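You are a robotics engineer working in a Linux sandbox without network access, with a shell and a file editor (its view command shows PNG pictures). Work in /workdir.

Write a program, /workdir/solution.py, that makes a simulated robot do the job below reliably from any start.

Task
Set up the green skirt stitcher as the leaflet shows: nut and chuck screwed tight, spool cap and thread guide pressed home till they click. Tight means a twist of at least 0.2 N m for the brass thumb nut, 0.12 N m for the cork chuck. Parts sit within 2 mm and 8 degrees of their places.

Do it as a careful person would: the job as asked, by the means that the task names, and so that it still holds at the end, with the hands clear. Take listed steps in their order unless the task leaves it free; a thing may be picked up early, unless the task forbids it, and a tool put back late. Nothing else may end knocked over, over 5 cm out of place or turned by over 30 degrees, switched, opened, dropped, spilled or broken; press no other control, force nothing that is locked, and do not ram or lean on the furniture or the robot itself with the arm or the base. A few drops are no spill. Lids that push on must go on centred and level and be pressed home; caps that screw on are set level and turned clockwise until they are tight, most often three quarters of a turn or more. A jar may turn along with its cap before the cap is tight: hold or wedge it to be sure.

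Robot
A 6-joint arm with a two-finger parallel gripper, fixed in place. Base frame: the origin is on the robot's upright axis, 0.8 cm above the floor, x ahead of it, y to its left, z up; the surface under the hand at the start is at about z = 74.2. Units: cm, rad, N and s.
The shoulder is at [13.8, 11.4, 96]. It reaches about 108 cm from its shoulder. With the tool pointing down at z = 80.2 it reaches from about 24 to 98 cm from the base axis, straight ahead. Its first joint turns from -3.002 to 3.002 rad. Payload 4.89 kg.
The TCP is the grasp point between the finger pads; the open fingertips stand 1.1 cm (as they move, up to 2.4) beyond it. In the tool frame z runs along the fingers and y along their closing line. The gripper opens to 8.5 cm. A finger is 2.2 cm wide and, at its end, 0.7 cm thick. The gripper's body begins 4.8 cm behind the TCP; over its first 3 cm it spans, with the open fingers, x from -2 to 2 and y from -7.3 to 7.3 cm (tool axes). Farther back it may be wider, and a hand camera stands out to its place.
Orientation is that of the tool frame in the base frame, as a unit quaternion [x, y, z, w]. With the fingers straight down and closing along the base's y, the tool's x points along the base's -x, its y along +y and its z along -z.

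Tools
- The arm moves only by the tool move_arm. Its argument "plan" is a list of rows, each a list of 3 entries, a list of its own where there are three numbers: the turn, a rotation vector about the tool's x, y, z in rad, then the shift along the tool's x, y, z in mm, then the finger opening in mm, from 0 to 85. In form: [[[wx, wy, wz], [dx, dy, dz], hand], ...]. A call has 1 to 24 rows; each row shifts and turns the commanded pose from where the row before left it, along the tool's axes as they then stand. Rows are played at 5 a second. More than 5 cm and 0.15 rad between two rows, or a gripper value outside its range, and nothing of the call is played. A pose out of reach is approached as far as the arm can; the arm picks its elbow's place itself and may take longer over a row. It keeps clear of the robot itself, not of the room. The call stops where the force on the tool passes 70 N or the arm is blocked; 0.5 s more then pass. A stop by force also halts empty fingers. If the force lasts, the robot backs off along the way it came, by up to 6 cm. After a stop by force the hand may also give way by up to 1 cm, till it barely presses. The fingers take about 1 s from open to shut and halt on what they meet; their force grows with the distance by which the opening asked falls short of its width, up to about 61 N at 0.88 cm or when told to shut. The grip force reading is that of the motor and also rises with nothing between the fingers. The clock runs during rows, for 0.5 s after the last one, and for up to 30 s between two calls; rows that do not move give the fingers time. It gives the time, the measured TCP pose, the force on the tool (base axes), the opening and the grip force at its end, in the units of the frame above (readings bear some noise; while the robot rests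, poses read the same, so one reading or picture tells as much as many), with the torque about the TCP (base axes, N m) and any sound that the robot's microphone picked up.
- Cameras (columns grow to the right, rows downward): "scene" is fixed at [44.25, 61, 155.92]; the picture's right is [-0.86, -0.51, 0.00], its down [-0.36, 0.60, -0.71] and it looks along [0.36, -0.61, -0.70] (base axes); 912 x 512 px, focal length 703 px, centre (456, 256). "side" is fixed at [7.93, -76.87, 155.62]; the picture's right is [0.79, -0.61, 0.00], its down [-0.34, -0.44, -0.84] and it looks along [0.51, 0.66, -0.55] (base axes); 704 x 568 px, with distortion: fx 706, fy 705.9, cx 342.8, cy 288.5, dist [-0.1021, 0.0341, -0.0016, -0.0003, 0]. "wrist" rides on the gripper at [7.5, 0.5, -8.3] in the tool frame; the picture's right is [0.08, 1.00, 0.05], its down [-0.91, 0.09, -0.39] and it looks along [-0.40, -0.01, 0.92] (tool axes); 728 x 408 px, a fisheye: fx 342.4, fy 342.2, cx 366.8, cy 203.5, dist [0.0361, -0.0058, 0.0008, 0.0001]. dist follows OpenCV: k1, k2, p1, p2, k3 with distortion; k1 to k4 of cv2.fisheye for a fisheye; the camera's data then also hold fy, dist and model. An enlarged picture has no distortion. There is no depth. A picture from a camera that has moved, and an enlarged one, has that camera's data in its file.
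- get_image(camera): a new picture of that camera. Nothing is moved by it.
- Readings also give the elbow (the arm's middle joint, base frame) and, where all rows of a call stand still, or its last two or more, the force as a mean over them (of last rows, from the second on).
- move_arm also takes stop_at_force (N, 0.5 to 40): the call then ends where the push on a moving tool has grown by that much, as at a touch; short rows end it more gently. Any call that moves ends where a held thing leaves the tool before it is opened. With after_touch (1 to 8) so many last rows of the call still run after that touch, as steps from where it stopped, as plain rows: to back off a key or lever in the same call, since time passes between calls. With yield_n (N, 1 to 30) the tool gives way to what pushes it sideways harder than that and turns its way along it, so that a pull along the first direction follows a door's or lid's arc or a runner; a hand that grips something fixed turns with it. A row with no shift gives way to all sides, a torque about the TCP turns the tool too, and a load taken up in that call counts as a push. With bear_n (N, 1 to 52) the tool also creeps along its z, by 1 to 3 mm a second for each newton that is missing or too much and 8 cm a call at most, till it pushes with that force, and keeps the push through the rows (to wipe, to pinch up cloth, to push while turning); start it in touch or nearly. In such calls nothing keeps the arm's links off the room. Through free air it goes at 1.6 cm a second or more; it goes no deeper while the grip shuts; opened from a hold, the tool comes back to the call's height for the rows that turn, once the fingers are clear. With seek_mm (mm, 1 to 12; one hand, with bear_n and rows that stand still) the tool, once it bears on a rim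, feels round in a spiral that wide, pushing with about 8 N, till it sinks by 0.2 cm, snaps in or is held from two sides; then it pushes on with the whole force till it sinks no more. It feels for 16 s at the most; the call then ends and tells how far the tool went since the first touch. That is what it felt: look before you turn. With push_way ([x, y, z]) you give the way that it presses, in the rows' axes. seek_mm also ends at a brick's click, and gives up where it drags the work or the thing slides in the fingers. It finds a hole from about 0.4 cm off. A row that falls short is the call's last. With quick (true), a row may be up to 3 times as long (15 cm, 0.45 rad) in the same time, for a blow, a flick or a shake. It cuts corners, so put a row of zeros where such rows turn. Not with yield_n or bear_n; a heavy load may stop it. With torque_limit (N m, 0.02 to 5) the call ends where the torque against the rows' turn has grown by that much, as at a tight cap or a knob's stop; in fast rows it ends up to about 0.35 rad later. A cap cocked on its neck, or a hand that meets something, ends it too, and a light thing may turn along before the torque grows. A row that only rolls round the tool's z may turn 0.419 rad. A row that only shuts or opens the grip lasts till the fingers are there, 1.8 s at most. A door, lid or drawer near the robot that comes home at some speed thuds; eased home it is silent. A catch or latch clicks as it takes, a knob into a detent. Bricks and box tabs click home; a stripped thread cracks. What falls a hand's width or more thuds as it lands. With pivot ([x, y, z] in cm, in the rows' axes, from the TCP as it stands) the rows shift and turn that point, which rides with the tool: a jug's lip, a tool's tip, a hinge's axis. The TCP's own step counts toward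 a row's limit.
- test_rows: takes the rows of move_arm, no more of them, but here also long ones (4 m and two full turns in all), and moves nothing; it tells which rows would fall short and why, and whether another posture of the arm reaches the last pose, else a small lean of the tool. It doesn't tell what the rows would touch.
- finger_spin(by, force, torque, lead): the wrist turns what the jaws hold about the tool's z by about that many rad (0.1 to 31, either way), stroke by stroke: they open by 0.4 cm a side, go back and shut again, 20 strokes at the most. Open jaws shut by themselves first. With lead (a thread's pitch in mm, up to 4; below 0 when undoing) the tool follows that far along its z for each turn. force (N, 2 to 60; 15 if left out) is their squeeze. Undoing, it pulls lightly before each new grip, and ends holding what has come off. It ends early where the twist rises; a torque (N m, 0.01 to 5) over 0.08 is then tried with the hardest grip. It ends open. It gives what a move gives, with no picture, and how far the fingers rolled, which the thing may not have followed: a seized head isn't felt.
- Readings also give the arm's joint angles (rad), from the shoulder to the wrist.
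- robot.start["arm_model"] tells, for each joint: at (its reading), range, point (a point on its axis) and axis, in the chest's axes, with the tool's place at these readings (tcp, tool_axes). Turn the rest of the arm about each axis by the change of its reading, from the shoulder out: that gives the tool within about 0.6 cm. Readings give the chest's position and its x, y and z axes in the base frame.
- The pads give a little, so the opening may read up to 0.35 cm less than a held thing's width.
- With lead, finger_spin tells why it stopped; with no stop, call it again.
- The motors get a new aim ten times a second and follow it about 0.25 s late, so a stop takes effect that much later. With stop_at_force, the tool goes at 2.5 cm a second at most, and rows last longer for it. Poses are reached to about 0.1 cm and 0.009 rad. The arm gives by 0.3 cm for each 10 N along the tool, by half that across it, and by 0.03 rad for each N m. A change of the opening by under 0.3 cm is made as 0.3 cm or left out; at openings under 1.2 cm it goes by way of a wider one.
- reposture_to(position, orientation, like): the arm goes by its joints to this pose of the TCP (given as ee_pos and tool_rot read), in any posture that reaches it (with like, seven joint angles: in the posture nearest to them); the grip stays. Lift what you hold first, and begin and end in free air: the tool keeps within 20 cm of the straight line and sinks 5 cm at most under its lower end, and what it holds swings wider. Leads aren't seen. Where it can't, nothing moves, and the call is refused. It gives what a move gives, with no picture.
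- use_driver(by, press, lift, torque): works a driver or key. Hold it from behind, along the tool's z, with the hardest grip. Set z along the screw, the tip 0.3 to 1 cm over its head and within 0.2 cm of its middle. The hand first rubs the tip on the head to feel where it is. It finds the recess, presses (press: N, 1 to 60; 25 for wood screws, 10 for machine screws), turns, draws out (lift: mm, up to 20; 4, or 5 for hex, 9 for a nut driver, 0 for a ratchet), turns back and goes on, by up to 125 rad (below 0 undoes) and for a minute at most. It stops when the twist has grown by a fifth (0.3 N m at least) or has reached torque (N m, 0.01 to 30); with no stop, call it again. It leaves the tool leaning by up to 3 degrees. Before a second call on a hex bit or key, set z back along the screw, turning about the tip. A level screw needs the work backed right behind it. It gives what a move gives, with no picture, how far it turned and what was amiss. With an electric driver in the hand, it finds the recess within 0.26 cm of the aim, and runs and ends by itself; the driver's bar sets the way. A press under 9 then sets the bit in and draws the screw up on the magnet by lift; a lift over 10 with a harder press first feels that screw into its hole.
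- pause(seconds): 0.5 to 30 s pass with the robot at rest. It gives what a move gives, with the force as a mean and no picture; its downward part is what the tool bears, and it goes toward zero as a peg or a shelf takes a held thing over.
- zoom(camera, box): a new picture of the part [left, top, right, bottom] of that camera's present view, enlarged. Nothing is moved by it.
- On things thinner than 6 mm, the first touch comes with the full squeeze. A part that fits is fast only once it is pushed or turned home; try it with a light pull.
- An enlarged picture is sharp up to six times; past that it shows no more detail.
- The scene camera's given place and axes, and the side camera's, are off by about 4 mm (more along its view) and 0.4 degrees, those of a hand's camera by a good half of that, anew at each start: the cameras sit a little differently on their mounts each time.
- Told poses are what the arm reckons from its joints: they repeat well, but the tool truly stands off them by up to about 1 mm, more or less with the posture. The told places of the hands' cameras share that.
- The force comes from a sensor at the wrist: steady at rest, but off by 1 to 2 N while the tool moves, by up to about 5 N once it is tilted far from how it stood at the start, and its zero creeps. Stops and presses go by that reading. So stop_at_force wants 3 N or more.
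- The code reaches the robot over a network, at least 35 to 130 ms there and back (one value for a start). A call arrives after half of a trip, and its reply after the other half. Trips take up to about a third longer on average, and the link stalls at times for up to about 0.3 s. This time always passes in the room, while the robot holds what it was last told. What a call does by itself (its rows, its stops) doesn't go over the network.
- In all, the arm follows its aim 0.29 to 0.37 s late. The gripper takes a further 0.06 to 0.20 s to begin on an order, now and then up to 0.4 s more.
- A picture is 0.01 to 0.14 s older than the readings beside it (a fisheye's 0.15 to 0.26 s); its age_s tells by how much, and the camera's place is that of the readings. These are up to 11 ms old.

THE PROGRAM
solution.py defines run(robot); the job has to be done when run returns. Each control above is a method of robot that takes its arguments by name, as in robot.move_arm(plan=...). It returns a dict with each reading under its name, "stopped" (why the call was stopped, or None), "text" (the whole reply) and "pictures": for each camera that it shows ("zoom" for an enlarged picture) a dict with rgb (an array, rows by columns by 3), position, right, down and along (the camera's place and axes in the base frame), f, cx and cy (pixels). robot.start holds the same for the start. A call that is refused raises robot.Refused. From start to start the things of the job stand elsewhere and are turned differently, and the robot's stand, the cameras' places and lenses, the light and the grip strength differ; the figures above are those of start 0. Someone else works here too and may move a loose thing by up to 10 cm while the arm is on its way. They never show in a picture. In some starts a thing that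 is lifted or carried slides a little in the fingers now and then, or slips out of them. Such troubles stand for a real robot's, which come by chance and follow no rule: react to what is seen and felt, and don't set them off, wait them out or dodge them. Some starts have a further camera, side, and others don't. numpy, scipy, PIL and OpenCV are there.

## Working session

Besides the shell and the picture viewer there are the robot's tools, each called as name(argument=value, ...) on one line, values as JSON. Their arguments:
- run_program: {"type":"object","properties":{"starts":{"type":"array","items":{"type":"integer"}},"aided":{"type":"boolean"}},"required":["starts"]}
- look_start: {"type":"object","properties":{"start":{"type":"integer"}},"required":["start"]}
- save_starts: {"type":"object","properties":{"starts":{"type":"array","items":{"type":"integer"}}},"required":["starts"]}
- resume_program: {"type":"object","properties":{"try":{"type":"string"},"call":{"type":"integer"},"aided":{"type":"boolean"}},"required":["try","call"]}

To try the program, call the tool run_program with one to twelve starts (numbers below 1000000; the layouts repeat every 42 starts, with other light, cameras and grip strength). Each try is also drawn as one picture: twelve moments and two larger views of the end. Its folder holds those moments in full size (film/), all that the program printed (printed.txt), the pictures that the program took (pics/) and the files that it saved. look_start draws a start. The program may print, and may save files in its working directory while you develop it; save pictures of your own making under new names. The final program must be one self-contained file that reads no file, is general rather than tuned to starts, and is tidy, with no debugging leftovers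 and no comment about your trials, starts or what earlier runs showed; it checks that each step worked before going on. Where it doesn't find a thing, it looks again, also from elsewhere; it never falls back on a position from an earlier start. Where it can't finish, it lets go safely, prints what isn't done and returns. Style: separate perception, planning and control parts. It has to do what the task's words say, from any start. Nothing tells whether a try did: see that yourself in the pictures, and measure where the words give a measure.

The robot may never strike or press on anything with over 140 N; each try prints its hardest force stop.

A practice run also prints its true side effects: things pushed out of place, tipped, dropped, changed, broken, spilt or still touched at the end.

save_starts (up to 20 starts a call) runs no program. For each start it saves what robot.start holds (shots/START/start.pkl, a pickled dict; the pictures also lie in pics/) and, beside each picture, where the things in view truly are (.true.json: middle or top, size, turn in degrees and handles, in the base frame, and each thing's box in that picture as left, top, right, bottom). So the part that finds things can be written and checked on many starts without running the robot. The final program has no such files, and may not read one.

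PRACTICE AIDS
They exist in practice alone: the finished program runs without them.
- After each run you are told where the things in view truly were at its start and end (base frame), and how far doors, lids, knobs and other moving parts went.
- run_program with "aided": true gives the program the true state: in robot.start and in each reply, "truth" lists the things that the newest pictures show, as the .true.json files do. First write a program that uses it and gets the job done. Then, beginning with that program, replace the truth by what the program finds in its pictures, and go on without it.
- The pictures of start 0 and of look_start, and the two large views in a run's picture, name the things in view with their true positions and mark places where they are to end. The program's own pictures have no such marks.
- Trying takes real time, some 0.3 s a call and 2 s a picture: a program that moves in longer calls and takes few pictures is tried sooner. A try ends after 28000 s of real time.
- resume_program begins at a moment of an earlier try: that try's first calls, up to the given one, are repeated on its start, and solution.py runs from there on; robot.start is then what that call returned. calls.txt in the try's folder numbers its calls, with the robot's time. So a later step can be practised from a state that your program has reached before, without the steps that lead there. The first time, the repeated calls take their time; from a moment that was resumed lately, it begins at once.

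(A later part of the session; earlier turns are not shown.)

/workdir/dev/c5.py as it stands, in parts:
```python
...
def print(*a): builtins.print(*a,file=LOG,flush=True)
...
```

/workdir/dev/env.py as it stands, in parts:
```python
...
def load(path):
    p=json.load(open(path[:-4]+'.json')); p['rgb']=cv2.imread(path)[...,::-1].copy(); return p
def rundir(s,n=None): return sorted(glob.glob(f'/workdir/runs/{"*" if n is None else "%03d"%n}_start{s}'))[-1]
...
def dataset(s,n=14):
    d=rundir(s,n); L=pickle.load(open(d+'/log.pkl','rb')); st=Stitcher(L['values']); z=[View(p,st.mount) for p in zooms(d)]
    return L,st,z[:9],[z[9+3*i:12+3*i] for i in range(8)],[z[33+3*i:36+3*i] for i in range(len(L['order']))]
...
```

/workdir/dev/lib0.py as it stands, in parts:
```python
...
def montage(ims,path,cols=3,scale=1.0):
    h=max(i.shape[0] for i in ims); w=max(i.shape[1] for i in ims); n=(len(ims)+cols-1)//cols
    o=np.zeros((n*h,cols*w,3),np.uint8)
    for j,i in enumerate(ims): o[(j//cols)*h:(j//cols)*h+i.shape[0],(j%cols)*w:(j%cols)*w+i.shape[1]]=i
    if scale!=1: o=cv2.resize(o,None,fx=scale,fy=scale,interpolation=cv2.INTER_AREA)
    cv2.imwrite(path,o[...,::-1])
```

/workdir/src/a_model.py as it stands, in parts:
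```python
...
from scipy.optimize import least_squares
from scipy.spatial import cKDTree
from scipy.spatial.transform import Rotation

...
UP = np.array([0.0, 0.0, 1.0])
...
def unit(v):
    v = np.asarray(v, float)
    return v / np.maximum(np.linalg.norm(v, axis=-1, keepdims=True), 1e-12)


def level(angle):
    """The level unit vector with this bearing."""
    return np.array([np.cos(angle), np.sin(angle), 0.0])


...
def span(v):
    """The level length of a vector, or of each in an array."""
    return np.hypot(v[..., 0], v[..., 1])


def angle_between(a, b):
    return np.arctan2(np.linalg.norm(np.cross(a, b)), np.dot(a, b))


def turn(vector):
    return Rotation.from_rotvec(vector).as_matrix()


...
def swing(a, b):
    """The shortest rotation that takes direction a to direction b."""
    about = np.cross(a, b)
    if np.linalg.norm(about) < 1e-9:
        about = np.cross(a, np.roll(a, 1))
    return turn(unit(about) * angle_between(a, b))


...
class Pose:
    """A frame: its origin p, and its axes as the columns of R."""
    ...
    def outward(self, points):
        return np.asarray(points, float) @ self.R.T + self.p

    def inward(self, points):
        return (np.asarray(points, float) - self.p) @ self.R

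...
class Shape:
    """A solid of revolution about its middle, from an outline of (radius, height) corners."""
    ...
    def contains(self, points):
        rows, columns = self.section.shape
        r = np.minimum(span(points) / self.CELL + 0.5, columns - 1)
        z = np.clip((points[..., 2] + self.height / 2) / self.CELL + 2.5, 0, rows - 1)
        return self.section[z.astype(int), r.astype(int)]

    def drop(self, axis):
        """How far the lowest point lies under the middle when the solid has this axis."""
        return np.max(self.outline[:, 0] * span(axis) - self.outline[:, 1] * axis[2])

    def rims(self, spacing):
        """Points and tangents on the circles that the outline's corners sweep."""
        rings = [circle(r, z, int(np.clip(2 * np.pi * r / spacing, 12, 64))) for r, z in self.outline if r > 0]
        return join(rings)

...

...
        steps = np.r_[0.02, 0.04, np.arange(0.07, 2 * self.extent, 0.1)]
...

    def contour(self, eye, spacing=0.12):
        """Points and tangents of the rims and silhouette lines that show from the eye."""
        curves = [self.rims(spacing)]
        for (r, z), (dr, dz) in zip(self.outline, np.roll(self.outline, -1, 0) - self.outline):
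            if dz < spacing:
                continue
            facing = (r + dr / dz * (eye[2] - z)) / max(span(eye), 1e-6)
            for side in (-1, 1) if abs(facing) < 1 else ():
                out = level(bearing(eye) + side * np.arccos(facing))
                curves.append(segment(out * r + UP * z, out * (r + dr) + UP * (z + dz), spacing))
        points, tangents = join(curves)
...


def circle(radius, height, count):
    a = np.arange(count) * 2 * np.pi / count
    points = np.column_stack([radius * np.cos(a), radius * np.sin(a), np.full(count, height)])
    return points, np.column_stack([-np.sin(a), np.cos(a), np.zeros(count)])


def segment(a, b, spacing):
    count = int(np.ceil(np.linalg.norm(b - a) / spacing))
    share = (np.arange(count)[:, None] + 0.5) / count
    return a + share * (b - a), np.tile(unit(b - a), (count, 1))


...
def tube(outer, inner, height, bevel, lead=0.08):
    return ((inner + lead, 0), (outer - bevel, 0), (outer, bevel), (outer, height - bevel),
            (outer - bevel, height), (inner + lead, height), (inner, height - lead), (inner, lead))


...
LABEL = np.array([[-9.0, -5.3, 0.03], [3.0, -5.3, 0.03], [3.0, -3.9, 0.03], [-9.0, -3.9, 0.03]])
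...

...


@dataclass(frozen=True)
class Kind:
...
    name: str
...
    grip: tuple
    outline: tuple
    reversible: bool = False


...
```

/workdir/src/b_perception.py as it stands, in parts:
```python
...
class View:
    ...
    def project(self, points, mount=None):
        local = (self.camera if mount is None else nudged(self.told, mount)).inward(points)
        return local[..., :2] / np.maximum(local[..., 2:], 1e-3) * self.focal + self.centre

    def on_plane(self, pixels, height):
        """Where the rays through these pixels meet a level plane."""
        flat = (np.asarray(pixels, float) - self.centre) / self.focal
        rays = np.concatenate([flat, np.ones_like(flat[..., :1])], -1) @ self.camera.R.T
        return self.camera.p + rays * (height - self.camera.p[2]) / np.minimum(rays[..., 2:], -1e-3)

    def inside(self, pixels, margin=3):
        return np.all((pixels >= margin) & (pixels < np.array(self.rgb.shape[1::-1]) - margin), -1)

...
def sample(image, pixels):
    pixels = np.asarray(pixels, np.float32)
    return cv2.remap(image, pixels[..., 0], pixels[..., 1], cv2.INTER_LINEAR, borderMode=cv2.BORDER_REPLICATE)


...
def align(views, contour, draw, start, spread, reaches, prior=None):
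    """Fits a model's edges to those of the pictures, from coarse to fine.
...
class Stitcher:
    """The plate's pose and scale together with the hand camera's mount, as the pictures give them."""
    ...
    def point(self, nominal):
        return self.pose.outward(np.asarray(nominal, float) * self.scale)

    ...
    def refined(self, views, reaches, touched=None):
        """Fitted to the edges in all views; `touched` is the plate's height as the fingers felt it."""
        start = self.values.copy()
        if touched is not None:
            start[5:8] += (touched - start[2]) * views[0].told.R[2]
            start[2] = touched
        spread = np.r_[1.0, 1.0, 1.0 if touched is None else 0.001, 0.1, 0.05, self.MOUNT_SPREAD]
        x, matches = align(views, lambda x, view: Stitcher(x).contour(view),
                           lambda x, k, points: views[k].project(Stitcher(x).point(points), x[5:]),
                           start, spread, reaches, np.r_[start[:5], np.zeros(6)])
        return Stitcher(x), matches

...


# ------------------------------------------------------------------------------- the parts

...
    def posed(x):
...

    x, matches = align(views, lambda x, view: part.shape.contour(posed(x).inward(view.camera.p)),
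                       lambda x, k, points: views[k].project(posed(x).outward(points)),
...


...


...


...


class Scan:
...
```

```bash
cd /workdir
python - <<'E'
p='src/a_model.py'; s=open(p).read()
s=s[:s.index("\n\n@dataclass(frozen=True)\nclass Kind")]
s=s.replace("from scipy.spatial.transform","from scipy.spatial import cKDTree\nfrom scipy.spatial.transform")
s=s.replace('''    def contour(self, eye, spacing=0.12):''','''    def skin(self, spacing):
        """Points all over the surface."""
        sides = [segment(a, b, spacing)[0] for a, b in zip(self.outline, np.roll(self.outline, -1, 0))]
        return np.concatenate([circle(r, z, int(2 * np.pi * r / spacing) + 4)[0]
                               for r, z in np.concatenate([self.outline, *sides]) if r > 0])

    def shows(self, points, eye):
        """Which of these points on the surface can be seen from the eye."""
        steps = np.r_[0.02, 0.04, np.arange(0.07, 2 * self.extent, 0.1)]
        return ~self.contains(points[:, None] + steps[:, None] * unit(eye - points)[:, None]).any(1)

    def contour(self, eye, spacing=0.12):''')
s=s.replace('''        steps = np.r_[0.02, 0.04, np.arange(0.07, 2 * self.extent, 0.1)]
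        hidden = self.contains(points[:, None] + steps[:, None] * unit(eye - points)[:, None]).any(1)
        return points[~hidden], tangents[~hidden]
''','''        seen = self.shows(points, eye)
        return points[seen], tangents[seen]
''')
s+='''
# Colours as the lowest and highest (hue in degrees, saturation, value), with the label as white.
BLACK = (-90, 0.0, 0.0), (270, 0.3, 0.52)
STEEL = (-90, 0.0, 0.38), (270, 0.24, 9.0)
RED = (-18, 0.42, 0.3), (12, 1.0, 9.0)
PINK = (-75, 0.1, 0.5), (2, 0.42, 9.0)
BLUE = (200, 0.35, 0.2), (245, 1.0, 9.0)
YELLOW = (33, 0.56, 0.45), (64, 1.0, 9.0)
BRASS = (28, 0.58, 0.12), (64, 1.0, 9.0)
BRONZE = (6, 0.46, 0.2), (32, 1.0, 9.0)
ORANGE = (8, 0.52, 0.25), (42, 1.0, 9.0)


@dataclass(frozen=True)
class Kind:
    """A kind of part. `grip` is the radius and height at which the pads hold it."""
    name: str
    colour: tuple
    grip: tuple
    outline: tuple
    reversible: bool = False


RING = Kind("bronze ring", BRONZE, (1.5, 0.4), tube(1.5, 0.64, 0.8, 0.05), True)
PILLAR = Kind("brass pillar", BRASS, (0.8, 2.0), tube(0.8, 0.333, 3.0, 0.05), True)
SEAT = Kind("spool seat", BLACK, (2.2, 0.5), tube(2.2, 0.44, 1.0, 0.05), True)
DISC = Kind("tension disc", STEEL, (1.4, 0.2), tube(1.4, 0.333, 0.4, 0.1, 0.06), True)
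BUFFER = Kind("tension buffer", YELLOW, (0.9, 0.6), tube(0.9, 0.333, 1.2, 0.15), True)
SPOOL = Kind("thread spool", RED, (1.9, 4.9), (
    (0.52, 0), (1.9, 0), (1.9, 0.35), (1.7, 0.35), (1.7, 5.15), (1.9, 5.15), (1.9, 5.5), (0.52, 5.5),
    (0.44, 5.42), (0.44, 0.08)), True)
WHEEL = Kind("hand wheel", BLACK, (1.39, 2.7), (
    (0.71, 0), (3.97, 0), (3.97, 0.8), (1.39, 0.8), (1.39, 2.95), (1.34, 3.0), (0.71, 3.0), (0.63, 2.92),
    (0.63, 0.08)))
GUIDE = Kind("thread guide", PINK, (0.9, 4.9), (
    (0, 0), (0.3, 0), (0.4, 0.1), (0.4, 1.4), (0.7, 1.4), (0.7, 4.2), (0.9, 4.2), (0.9, 4.5), (0.63, 4.9),
    (0.9, 5.3), (0.9, 5.6), (0.7, 5.8), (0, 5.8)))
CHUCK = Kind("cork chuck", ORANGE, (1.8, 1.9), (
    (0.51, 0), (1.75, 0), (1.8, 0.05), (1.8, 2.65), (1.75, 2.7), (1.38, 2.7), (1.38, 1.23), (0.435, 1.23),
    (0.435, 0.08)))
NUT = Kind("brass thumb nut", BRASS, (1.33, 1.45), (
    (0.41, 0), (0.77, 0), (0.77, 0.55), (1.33, 0.55), (1.33, 1.45), (1.28, 1.5), (0.41, 1.5), (0.33, 1.42),
    (0.33, 0.08)))
CAP = Kind("spool cap", BLUE, (1.4, 1.3), (
    (0.51, 0), (1.35, 0), (1.4, 0.05), (1.4, 1.3), (1.2, 1.5), (0, 1.5), (0, 0.95), (0.43, 0.95), (0.43, 0.08)))
KINDS = (RING, PILLAR, SEAT, WHEEL, DISC, SPOOL, GUIDE, BUFFER, CHUCK, NUT, CAP)


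@dataclass(frozen=True, eq=False)
class Part:
    """A part somewhere: its pose has z along its axis; `match` is the share of its edges that were seen."""
    kind: Kind
    shape: Shape
    pose: Pose
    match: float = 0.0

    @property
    def foot(self):
        return self.pose.p - self.pose.axis * self.shape.height / 2

    @property
    def lowest(self):
        return self.pose.p[2] - self.shape.drop(self.pose.axis)

    @property
    def tilt(self):
        return angle_between(self.pose.axis, UP)
'''
open(p,'w').write(s)

p='src/b_perception.py'; s=open(p).read()
s=s[:s.index("\n\n# ------------------------------------------------------------------------------- the parts")]
s+='''

    def white(self, views):
        """The colour of the label's paper."""
        shares = np.random.default_rng(0).uniform(0.1, 0.9, (20, 20, 3))
        points = self.point(LABEL[0] + shares * (LABEL[2] - LABEL[0]))
        return np.percentile([sample(view.smooth, view.project(points)) for view in views], 75, axis=(0, 1, 2))


# ------------------------------------------------------------------------------- the parts

def fitted(part, views, shift, tilt, reaches):
    """The part fitted to the pictures' edges; it may stray by about `shift` (base axes) and `tilt`."""
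    def posed(x):
        return Pose(part.pose.p + x[:3], part.pose.R @ turn([x[3], x[4], 0.0]))

    x, matches = align(views, lambda x, view: part.shape.contour(posed(x).inward(view.camera.p)),
                       lambda x, k, points: views[k].project(posed(x).outward(points)),
                       np.zeros(5), np.r_[np.ones(3) * shift, tilt, tilt], reaches)
    return replace(part, pose=posed(x), match=matches.mean())


def edge_field(view):
    """Edge strength and direction as a complex number per pixel, with the direction's angle doubled."""
    dx, dy = (cv2.Sobel(view.tone, cv2.CV_32F, *order) / 8 for order in ((1, 0), (0, 1)))
    doubled = (dx * dx - dy * dy).sum(-1) + 2j * (dx * dy).sum(-1)
    return doubled / (np.abs(doubled) + 0.025 ** 2)


def thinned(points, cell):
    """The indices of one point for each cube of this size."""
    return np.unique(np.floor(points / cell), axis=0, return_index=True)[1]


def axes_tilted(tilts, step):
    """Unit vectors all round at these tilts from upright, about `step` apart."""
    return [UP * np.cos(tilt) + level(a) * np.sin(tilt) for tilt in tilts
            for a in np.linspace(0, 2 * np.pi, int(2 * np.pi * np.sin(tilt) / step) + 1, endpoint=False)]


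class Scan:
    """Three views of one place from close together, and the edges in space that they agree on."""
    WINDOW = np.stack(np.meshgrid(*[np.arange(-4, 5, 2)] * 2), -1).reshape(-1, 2)
    CEILING = 0.6

    def __init__(self, views, stitcher, white):
        self.views, self.stitcher = views, stitcher
        self.hsv = cv2.cvtColor(views[0].smooth / white.astype(np.float32), cv2.COLOR_RGB2HSV)
        self.hsv[..., 0] = (self.hsv[..., 0] + 90) % 360 - 90
        self.field = edge_field(views[0])
        self.points = self.triangulate()

    def triangulate(self):
        """Sweeps a level plane up from the table and keeps the edges that match at one height only."""
        first, table = self.views[0], self.stitcher.table
        eye, height = first.camera.p, first.camera.p[2] - table
        edges = np.argwhere(cv2.Canny(np.uint8(100 * (first.tone - 3.2)), 16, 30, L2gradient=True))[:, ::-1]
        if len(edges) == 0:
            return np.zeros((0, 3))
        pixels = edges[thinned(edges, 4)][:20000]
        windows = np.float32(pixels[:, None] + self.WINDOW)
        details = [cv2.GaussianBlur(v.tone, (0, 0), 0.8) - cv2.GaussianBlur(v.tone, (0, 0), 2.5) for v in self.views]
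        own = unit(sample(details[0], windows).reshape(len(pixels), -1))
        step = 0.8 * height / (first.focal * np.linalg.norm(self.views[1].camera.p - eye))
        depths = height / np.arange(1 - 3 * step, 1 / (1 - self.CEILING), step)
        square = first.on_plane(first.centre, table) - eye + circle(5.0, 0.0, 4)[0]

        def likeness(depth, view, detail):
            corners = [np.float32(v.project(eye + square * depth / height)) for v in (first, view)]
            there = cv2.perspectiveTransform(windows, cv2.getPerspectiveTransform(*corners))
            other = sample(detail, there).reshape(len(pixels), -1)
            return np.einsum("ij,ij->i", other, own) / np.sqrt(np.einsum("ij,ij->i", other, other) + 1e-3)

        scores = np.array([np.min([likeness(depth, *pair) for pair in zip(self.views[1:], details[1:])], 0)
                           for depth in depths])
        best, score = scores.argmax(0), scores.max(0)
        rival = np.where(np.abs(np.arange(len(depths))[:, None] - best) > 5, scores, -1).max(0)
        points = eye + (first.on_plane(pixels, table) - eye) * depths[best, None] / height
        points = points[(score > 0.85) & (1 - rival > 3 * (1 - score))]
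        return points[cKDTree(points).query_ball_point(points, 0.02 * height, return_length=True) >= 5]

    def coloured(self, kind):
        return cv2.inRange(self.hsv, *np.float32(kind.colour))

    def colour_share(self, part):
        """The share of the part's visible surface that has its colour."""
        view, skin = self.views[0], part.shape.skin(0.25)
        pixels = view.project(part.pose.outward(skin[part.shape.shows(skin, part.pose.inward(view.camera.p))]))
        return sample(self.coloured(part.kind), pixels[None]).mean() / 255

    def seeds(self, kind, shape):
        """Places near the table where edges of the part's colour gather."""
        view, ground = self.views[0], self.stitcher.table
        mask = cv2.dilate(cv2.erode(self.coloured(kind), np.ones((3, 3))), np.ones((11, 11)))
        columns, rows = np.clip(np.round(view.project(self.points)), 0, len(mask) - 1).astype(int).T
        left, seeds = self.points[(mask[rows, columns] > 0) & (self.points[:, 2] < ground + 2 * shape.extent + 2)], []
        while len(left):
            near = cKDTree(left).query_ball_point(left, 2.0, return_length=True)
            if near.max() < 5:
                break
            seeds.append(left[span(left - left[near.argmax()]) < 2.0].mean(0))
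            left = left[span(left - left[near.argmax()]) > 2.5]
        return seeds

    def best_pose_near(self, seed, shape, axes):
        """The pose round the seed, with one of these axes, whose outline best meets the picture's edges."""
        view = self.views[0]
        per_cm = view.focal / view.camera.inward(seed)[2]
        cell = max(0.07 * per_cm, 1.0)
        reach, size = (int(cm * per_cm / cell) for cm in (shape.extent + 1.5, 2.2 * shape.extent + 1.8))
        steps = np.arange(-size, size + 1) * cell
        grid = view.project(seed) + np.stack(np.meshgrid(steps, steps), -1)
        field = cv2.GaussianBlur(np.dstack([sample(self.field.real, grid), sample(self.field.imag, grid)]), (0, 0), 0.8)
        found = []
        for axis in axes:
            height = self.stitcher.table + 0.7 + shape.drop(axis)
            pose = Pose(view.on_plane(view.project(seed), height), swing(UP, axis))
            points, tangents = shape.contour(pose.inward(view.camera.p), 0.2)
            pixels = view.project(pose.outward(points))
            doubled = -(unit(view.project(pose.outward(points + 0.01 * tangents)) - pixels) @ [1, 1j]) ** 2
            half = size - reach
            columns, rows = np.clip(np.round((pixels - view.project(seed)) / cell), -half, half).astype(int).T + half
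            template = np.zeros((2 * half + 1, 2 * half + 1, 2), np.float32)
            np.add.at(template, (rows, columns), np.column_stack([doubled.real, doubled.imag]) / len(pixels))
            _, score, _, at = cv2.minMaxLoc(cv2.matchTemplate(field, template, cv2.TM_CCORR))
            found.append((score, Pose(view.on_plane(view.project(seed) + (np.array(at) - reach) * cell, height), pose.R)))
        return max(found, key=lambda each: each[0])
'''
s=s.replace("        return Stitcher(x), matches\n\n\n    def white","        return Stitcher(x), matches\n\n    def white")
open(p,'w').write(s)
E
cat > dev/t8.py <<'E'
import sys,time; sys.path.insert(0,'/workdir/dev')
from env import *
cv2.setNumThreads(1)
def one(s):
    L,st,cal,sur,clo=dataset(s); white=st.white(cal[:3]); out=[]; T=np.zeros(3)
    for i,v in enumerate(sur+clo):
        t=time.time(); sc=Scan(v,st,white); T[0]+=time.time()-t
        for k in KINDS:
            sh=Shape(k.outline,st.scale); axes=axes_tilted([1.52],.15) if k is GUIDE else [UP]
            got=[]
            for seed in sc.seeds(k,sh):
                t=time.time(); c,pose=sc.best_pose_near(seed,sh,axes); T[1]+=time.time()-t
                if c<.15 or any(span(pose.p-g)<.3 for g in got): continue
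                got.append(pose.p)
                t=time.time(); p=fitted(Part(k,sh,pose),v,.6,.1,(6,3,2)); T[2]+=time.time()-t
                tt=min(L['truth'],key=lambda t:np.linalg.norm(p.pose.p-t['centre'])); e=p.pose.p-tt['centre']
                vis=all(w.inside(w.project(p.pose.outward(sh.rims(.5)[0]))).all() for w in v)
                out.append(dict(s=s,i=i,k=k.name,c=c,m=p.match,col=sc.colour_share(p),low=p.lowest-st.table,tilt=p.tilt,near=tt['name'],e=e,vis=vis,p=p.pose.p,R=p.pose.R,ok=tt['name']==k.name and np.linalg.norm(e)<.5))
            for t in L['truth']:
                if t['name']==k.name and all(w.inside(w.project(t['centre']+circle(sh.extent,0,8)[0])).all() for w in v) and not any(o['ok'] and o['i']==i and np.linalg.norm(o['p']-t['centre'])<.5 for o in out):
                    print('MISS',s,i,k.name,v[0].project(t['centre']).round(),t['tilt'],[(round(o['c'],2),round(o['m'],2),o['e'].round(1)) for o in out if o['i']==i and o['k']==k.name and o['near']==k.name])
    print(s,T.round(1)); return out
if __name__=='__main__':
    from multiprocessing import Pool
    out=sum(Pool(2).map(one,[0,3,5,8,13,14,15,18]),[]); pickle.dump(out,open('/tmp/det.pkl','wb'))
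E
export OMP_NUM_THREADS=1 OPENBLAS_NUM_THREADS=1; time python dev/t8.py | sed 's/np.float64//g; s/array//g' | cut -c1-200
```

```text
MISS 0 4 brass thumb nut [ 43. 583.] 0 []
MISS 0 7 thread guide [580. 615.] 86 []
0 [21.6 11.7 20. ]
MISS 5 3 bronze ring [137. 669.] 0 []
MISS 5 3 tension buffer [ 63. 657.] 0 []
MISS 5 4 brass thumb nut [610. 680.] 42 []
MISS 5 7 thread guide [379. 407.] 87 [(0.34, (0.21), ([ 0.4, -1.6,  1.1]))]
5 [22.8 12.4 18. ]
MISS 13 3 thread spool [580. 690.] 0 [(0.35, (0.43), ([-0.2, -0.2,  0.5]))]
13 [23.7 13.7 22.2]
MISS 15 19 thread guide [592. 388.] 86 []
15 [22.2 17.8 22.7]
MISS 3 3 bronze ring [609. 685.] 0 []
3 [21.9 15.9 20.3]
MISS 8 3 bronze ring [134. 659.] 0 []
MISS 8 3 brass pillar [138. 597.] 0 [(0.3, (0.18), ([-4.1, -2.3,  1.3]))]
MISS 8 7 thread guide [395. 459.] 75 []
MISS 8 19 thread guide [364. 365.] 75 []
8 [23.9 14.1 24.5]
MISS 14 3 tension buffer [149. 660.] 0 []
MISS 14 4 brass pillar [ 57. 654.] 0 []
14 [22.1 15.8 22.8]
MISS 18 3 tension buffer [ 53. 652.] 0 []
18 [27.  14.1 21.1]
real	4m45.919s
user	8m39.429s
sys	0m5.105s
```

```bash
cd /workdir && cat > dev/t9.py <<'E'
import pickle,numpy as np
np.set_printoptions(suppress=True,linewidth=220,precision=2)
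out=pickle.load(open('/tmp/det.pkl','rb'))
for k in dict.fromkeys(o['k'] for o in out):
    T=[o for o in out if o['k']==k and o['ok'] and o['vis']]; F=[o for o in out if o['k']==k and not o['ok'] and -.4<o['low']<2.3 and o['col']>.12 and not(o['near']==k and np.linalg.norm(o['e'])<3)]
    q=lambda key,S=T: np.percentile([o[key] for o in S],[0,10,50])
    print('%-15s'%k,len(T),'c',q('c'),'m',q('m'),'col',q('col'),'tilt',np.percentile([o['tilt'] for o in T],[50,90,97]),'ez',np.percentile([abs(o['e'][2]) for o in T],[50,90]))
    seen={}
    for o in sorted(F,key=lambda o:-o['m']):
        nm=o['near'] if np.hypot(*o['e'][:2])<2 else 'other'
        if seen.get(nm,0)<(2 if nm=='other' else 1) and o['m']>.36: print('      false %s s%d i%d c%.2f m%.2f col%.2f low%.2f tilt%.2f'%(nm,o['s'],o['i'],o['c'],o['m'],o['col'],o['low'],o['tilt']),o['p'].round(0))
        seen[nm]=seen.get(nm,0)+1
E
python dev/t9.py; cat > /tmp/t.py <<'E'
import sys,time; sys.path.insert(0,'dev')
from env import *
ims=[]
for s in (0,3,5,8,13,14,15,18):
    L,st,cal,sur,clo=dataset(s); white=st.white(cal[:3]); i=[t['name'] for t in L['order']].index('thread guide'); v=clo[i][0]; c=v.project(L['order'][i]['centre']).astype(int)
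    im=v.rgb[c[1]-150:c[1]+150,c[0]-150:c[0]+150].copy(); h=cv2.cvtColor(v.smooth[c[1]-150:c[1]+150,c[0]-150:c[0]+150]/white.astype(np.float32),cv2.COLOR_RGB2HSV); h[...,0]=(h[...,0]+90)%360-90
    m=cv2.inRange(h,*np.float32(PINK)); ims+= [im,np.dstack([m]*3)]
    m2=cv2.erode(cv2.inRange(h,np.float32([-90,.05,.3]),np.float32([9,.4,9])),np.ones((7,7)))>0
    print(s,np.percentile(h[m2],[5,50,95],axis=0).T.round(2).tolist())
montage(ims,'v/t.png',8,.65)
E
python /tmp/t.py
```

```text
bronze ring     32 c [0.5  0.6  0.74] m [0.63 0.7  0.75] col [0.33 0.89 0.94] tilt [0.01 0.02 0.03] ez [0.08 0.25]
      false cork chuck s13 i3 c0.67 m0.49 col0.98 low1.20 tilt0.13 [40. 69. 77.]
      false tension disc s0 i4 c0.60 m0.46 col0.18 low0.67 tilt0.07 [ 71. -15.  75.]
      false red disc s15 i7 c0.45 m0.42 col0.24 low1.29 tilt0.19 [ 55. -31.  76.]
      false brass thumb nut s15 i5 c0.60 m0.41 col0.23 low0.37 tilt0.05 [90. -2. 75.]
      false peg board s14 i7 c0.62 m0.41 col0.15 low0.58 tilt0.11 [ 53. -16.  76.]
spool seat      28 c [0.28 0.53 0.83] m [0.64 0.71 0.79] col [0.68 0.71 0.78] tilt [0.02 0.03 0.05] ez [0.09 0.29]
      false other s5 i7 c0.71 m0.45 col0.61 low-0.11 tilt0.14 [ 60. -18.  75.]
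      false orange wheel s15 i0 c0.61 m0.42 col0.37 low0.58 tilt0.12 [83. 51. 76.]
      false other s13 i7 c0.63 m0.37 col0.56 low-0.21 tilt0.04 [101.  26.  75.]
hand wheel      40 c [0.16 0.23 0.52] m [0.36 0.59 0.7 ] col [0.83 0.85 0.88] tilt [0.   0.01 0.01] ez [0.04 0.09]
tension disc    72 c [0.53 0.59 0.67] m [0.55 0.63 0.68] col [0.64 0.71 0.83] tilt [0.02 0.03 0.04] ez [0.08 0.22]
      false steel washer s0 i7 c0.75 m0.67 col0.70 low1.35 tilt0.06 [ 63. -29.  76.]
      false brass thumb nut s13 i4 c0.77 m0.64 col0.47 low0.98 tilt0.04 [44. 52. 76.]
      false peg board s3 i4 c0.74 m0.59 col0.74 low1.17 tilt0.01 [80. 35. 77.]
      false hand wheel s8 i0 c0.56 m0.49 col0.50 low2.18 tilt0.04 [54. 57. 78.]
      false other s5 i4 c0.46 m0.36 col0.42 low1.10 tilt0.19 [78. 31. 76.]
cork chuck      28 c [0.35 0.6  0.79] m [0.59 0.6  0.71] col [0.9  0.91 0.95] tilt [0.02 0.02 0.03] ez [0.06 0.15]
      false red disc s13 i4 c0.56 m0.43 col0.15 low-0.27 tilt0.03 [94. 47. 76.]
      false yellow disc s5 i7 c0.58 m0.41 col0.26 low-0.30 tilt0.25 [ 61. -10.  75.]
spool cap       32 c [0.66 0.7  0.86] m [0.63 0.73 0.81] col [0.65 0.67 0.72] tilt [0.01 0.03 0.04] ez [0.07 0.2 ]
      false other s3 i7 c0.52 m0.43 col0.54 low0.87 tilt0.05 [91. 22. 77.]
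thread spool    29 c [0.43 0.48 0.57] m [0.34 0.65 0.73] col [0.37 0.4  0.46] tilt [0.   0.01 0.02] ez [0.06 0.16]
brass pillar    29 c [0.45 0.59 0.71] m [0.55 0.62 0.7 ] col [0.35 0.6  0.75] tilt [0.01 0.03 0.03] ez [0.05 0.16]
      false other s8 i6 c0.62 m0.46 col0.20 low0.03 tilt0.13 [80.  8. 77.]
      false other s8 i7 c0.43 m0.45 col0.30 low-0.13 tilt0.11 [80.  8. 77.]
thread guide    28 c [0.21 0.23 0.3 ] m [0.27 0.41 0.52] col [0.21 0.25 0.29] tilt [1.5  1.52 1.52] ez [0.07 0.17]
tension buffer  30 c [0.64 0.65 0.84] m [0.59 0.61 0.67] col [0.81 0.84 0.9 ] tilt [0.02 0.04 0.06] ez [0.06 0.19]
      false other s8 i7 c0.49 m0.49 col0.20 low1.05 tilt0.06 [80.  8. 77.]
      false brass pillar s13 i4 c0.58 m0.49 col0.62 low1.37 tilt0.09 [63. 48. 77.]
      false other s8 i6 c0.61 m0.49 col0.17 low0.96 tilt0.11 [80.  8. 77.]
brass thumb nut 32 c [0.37 0.54 0.72] m [0.32 0.65 0.72] col [0.22 0.59 0.84] tilt [0.02 0.05 0.1 ] ez [0.1  0.19]
      false cork chuck s3 i3 c0.60 m0.46 col0.19 low1.06 tilt0.04 [37. 65. 77.]
0 [[-30.99, -23.25, -14.99], [0.15, 0.19, 0.23], [0.97, 1.12, 1.18]]
3 [[-51.12, -30.09, -13.13], [0.13, 0.2, 0.26], [0.77, 0.96, 1.01]]
5 [[-45.87, -33.76, -22.2], [0.11, 0.16, 0.19], [0.94, 1.1, 1.19]]
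8 [[-22.82, -16.32, -7.19], [0.16, 0.18, 0.21], [0.83, 1.01, 1.06]]
13 [[-18.16, -12.97, -3.9], [0.16, 0.21, 0.25], [0.64, 1.06, 1.15]]
14 [[-76.56, -13.76, -6.5], [0.06, 0.25, 0.28], [0.64, 0.91, 1.01]]
15 [[-35.21, -22.41, -12.97], [0.12, 0.19, 0.22], [0.83, 0.95, 1.01]]
18 [[-38.3, -25.54, -15.29], [0.12, 0.18, 0.22], [0.86, 1.12, 1.21]]
```

View /workdir/v/t.png

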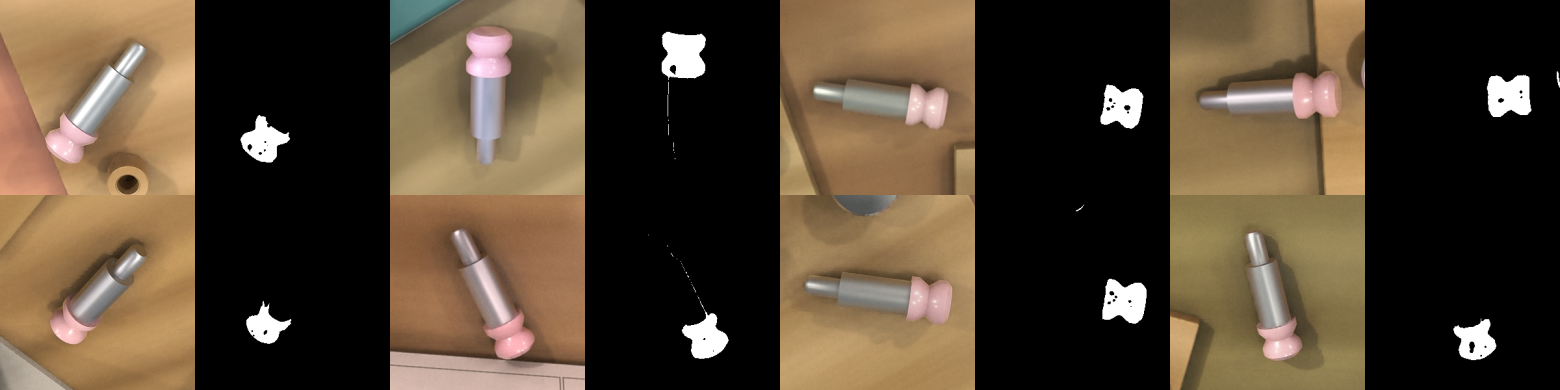

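```bash
cd /workdir && cat > /tmp/t.py <<'E'
import sys,time; sys.path.insert(0,'dev')
from env import *
d=rundir(19,8)
top=[cv2.resize(load(d+'/pics/%03d_zoom.png'%i)['rgb'],(400,400),interpolation=cv2.INTER_AREA) for i in (197,206,229,235)]
ims=[[],[]]
for s in (0,3,5,8,13,14,15,18):
    L,st,cal,sur,clo=dataset(s); white=st.white(cal[:3]); names=[t['name'] for t in L['order']]; o=[]
    for i,nm in enumerate(names):
        if nm not in('tension disc','steel washer'): continue
        p=fitted(Part(DISC,Shape(DISC.outline,st.scale),Pose(np.array(L['order'][i]['centre']),np.eye(3))),clo[i],.6,.1,(6,3,2))
        P=p.pose.p+circle(.1,.4,8)[0]
        sat=[cv2.cvtColor(sample(v.smooth,v.project(P)[None])/white.astype(np.float32),cv2.COLOR_RGB2HSV)[0,:,1].mean().round(2) for v in clo[i]]
        o.append('%s m%.2f low%.2f sat %s'%(nm[-6:],p.match,(p.lowest-st.table)/st.scale,np.array(sat)))
        if i==names.index(nm):
            v=clo[i][0]; c=v.project(p.pose.p).astype(int); ims[nm=='steel washer'].append(cv2.resize(v.rgb[c[1]-70:c[1]+70,c[0]-70:c[0]+70],(200,200)))
    print(s,o)
cv2.imwrite('v/t.png',np.vstack([np.hstack(top),np.hstack(ims[0]),np.hstack(ims[1])])[...,::-1])
E
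python /tmp/t.py
```

```text
0 ['n disc m0.77 low1.79 sat [0.1  0.13 0.08]', 'n disc m0.71 low1.61 sat [0.1  0.12 0.09]', 'washer m0.51 low1.58 sat [0.38 0.38 0.37]']
3 ['n disc m0.61 low1.67 sat [0.12 0.1  0.09]', 'n disc m0.69 low1.75 sat [0.11 0.1  0.09]', 'washer m0.40 low1.20 sat [0.33 0.31 0.34]']
5 ['n disc m0.66 low1.69 sat [0.09 0.1  0.08]', 'n disc m0.66 low1.76 sat [0.09 0.1  0.08]', 'washer m0.46 low1.78 sat [0.32 0.31 0.31]']
8 ['n disc m0.67 low1.80 sat [0.07 0.08 0.07]', 'n disc m0.65 low1.70 sat [0.07 0.12 0.07]', 'washer m0.45 low1.32 sat [0.41 0.41 0.39]']
13 ['n disc m0.70 low1.75 sat [0.11 0.08 0.08]', 'n disc m0.65 low1.81 sat [0.11 0.1  0.09]', 'washer m0.46 low1.77 sat [0.38 0.38 0.39]']
14 ['n disc m0.69 low1.80 sat [0.06 0.07 0.06]', 'n disc m0.67 low1.84 sat [0.07 0.07 0.06]', 'washer m0.48 low1.57 sat [0.41 0.31 0.4 ]']
15 ['n disc m0.71 low1.88 sat [0.09 0.1  0.08]', 'n disc m0.65 low1.72 sat [0.09 0.1  0.08]', 'washer m0.37 low0.77 sat [0.36 0.36 0.36]']
18 ['n disc m0.67 low1.58 sat [0.1  0.1  0.09]', 'n disc m0.71 low1.66 sat [0.1  0.11 0.09]', 'washer m0.52 low1.71 sat [0.36 0.37 0.35]']
```

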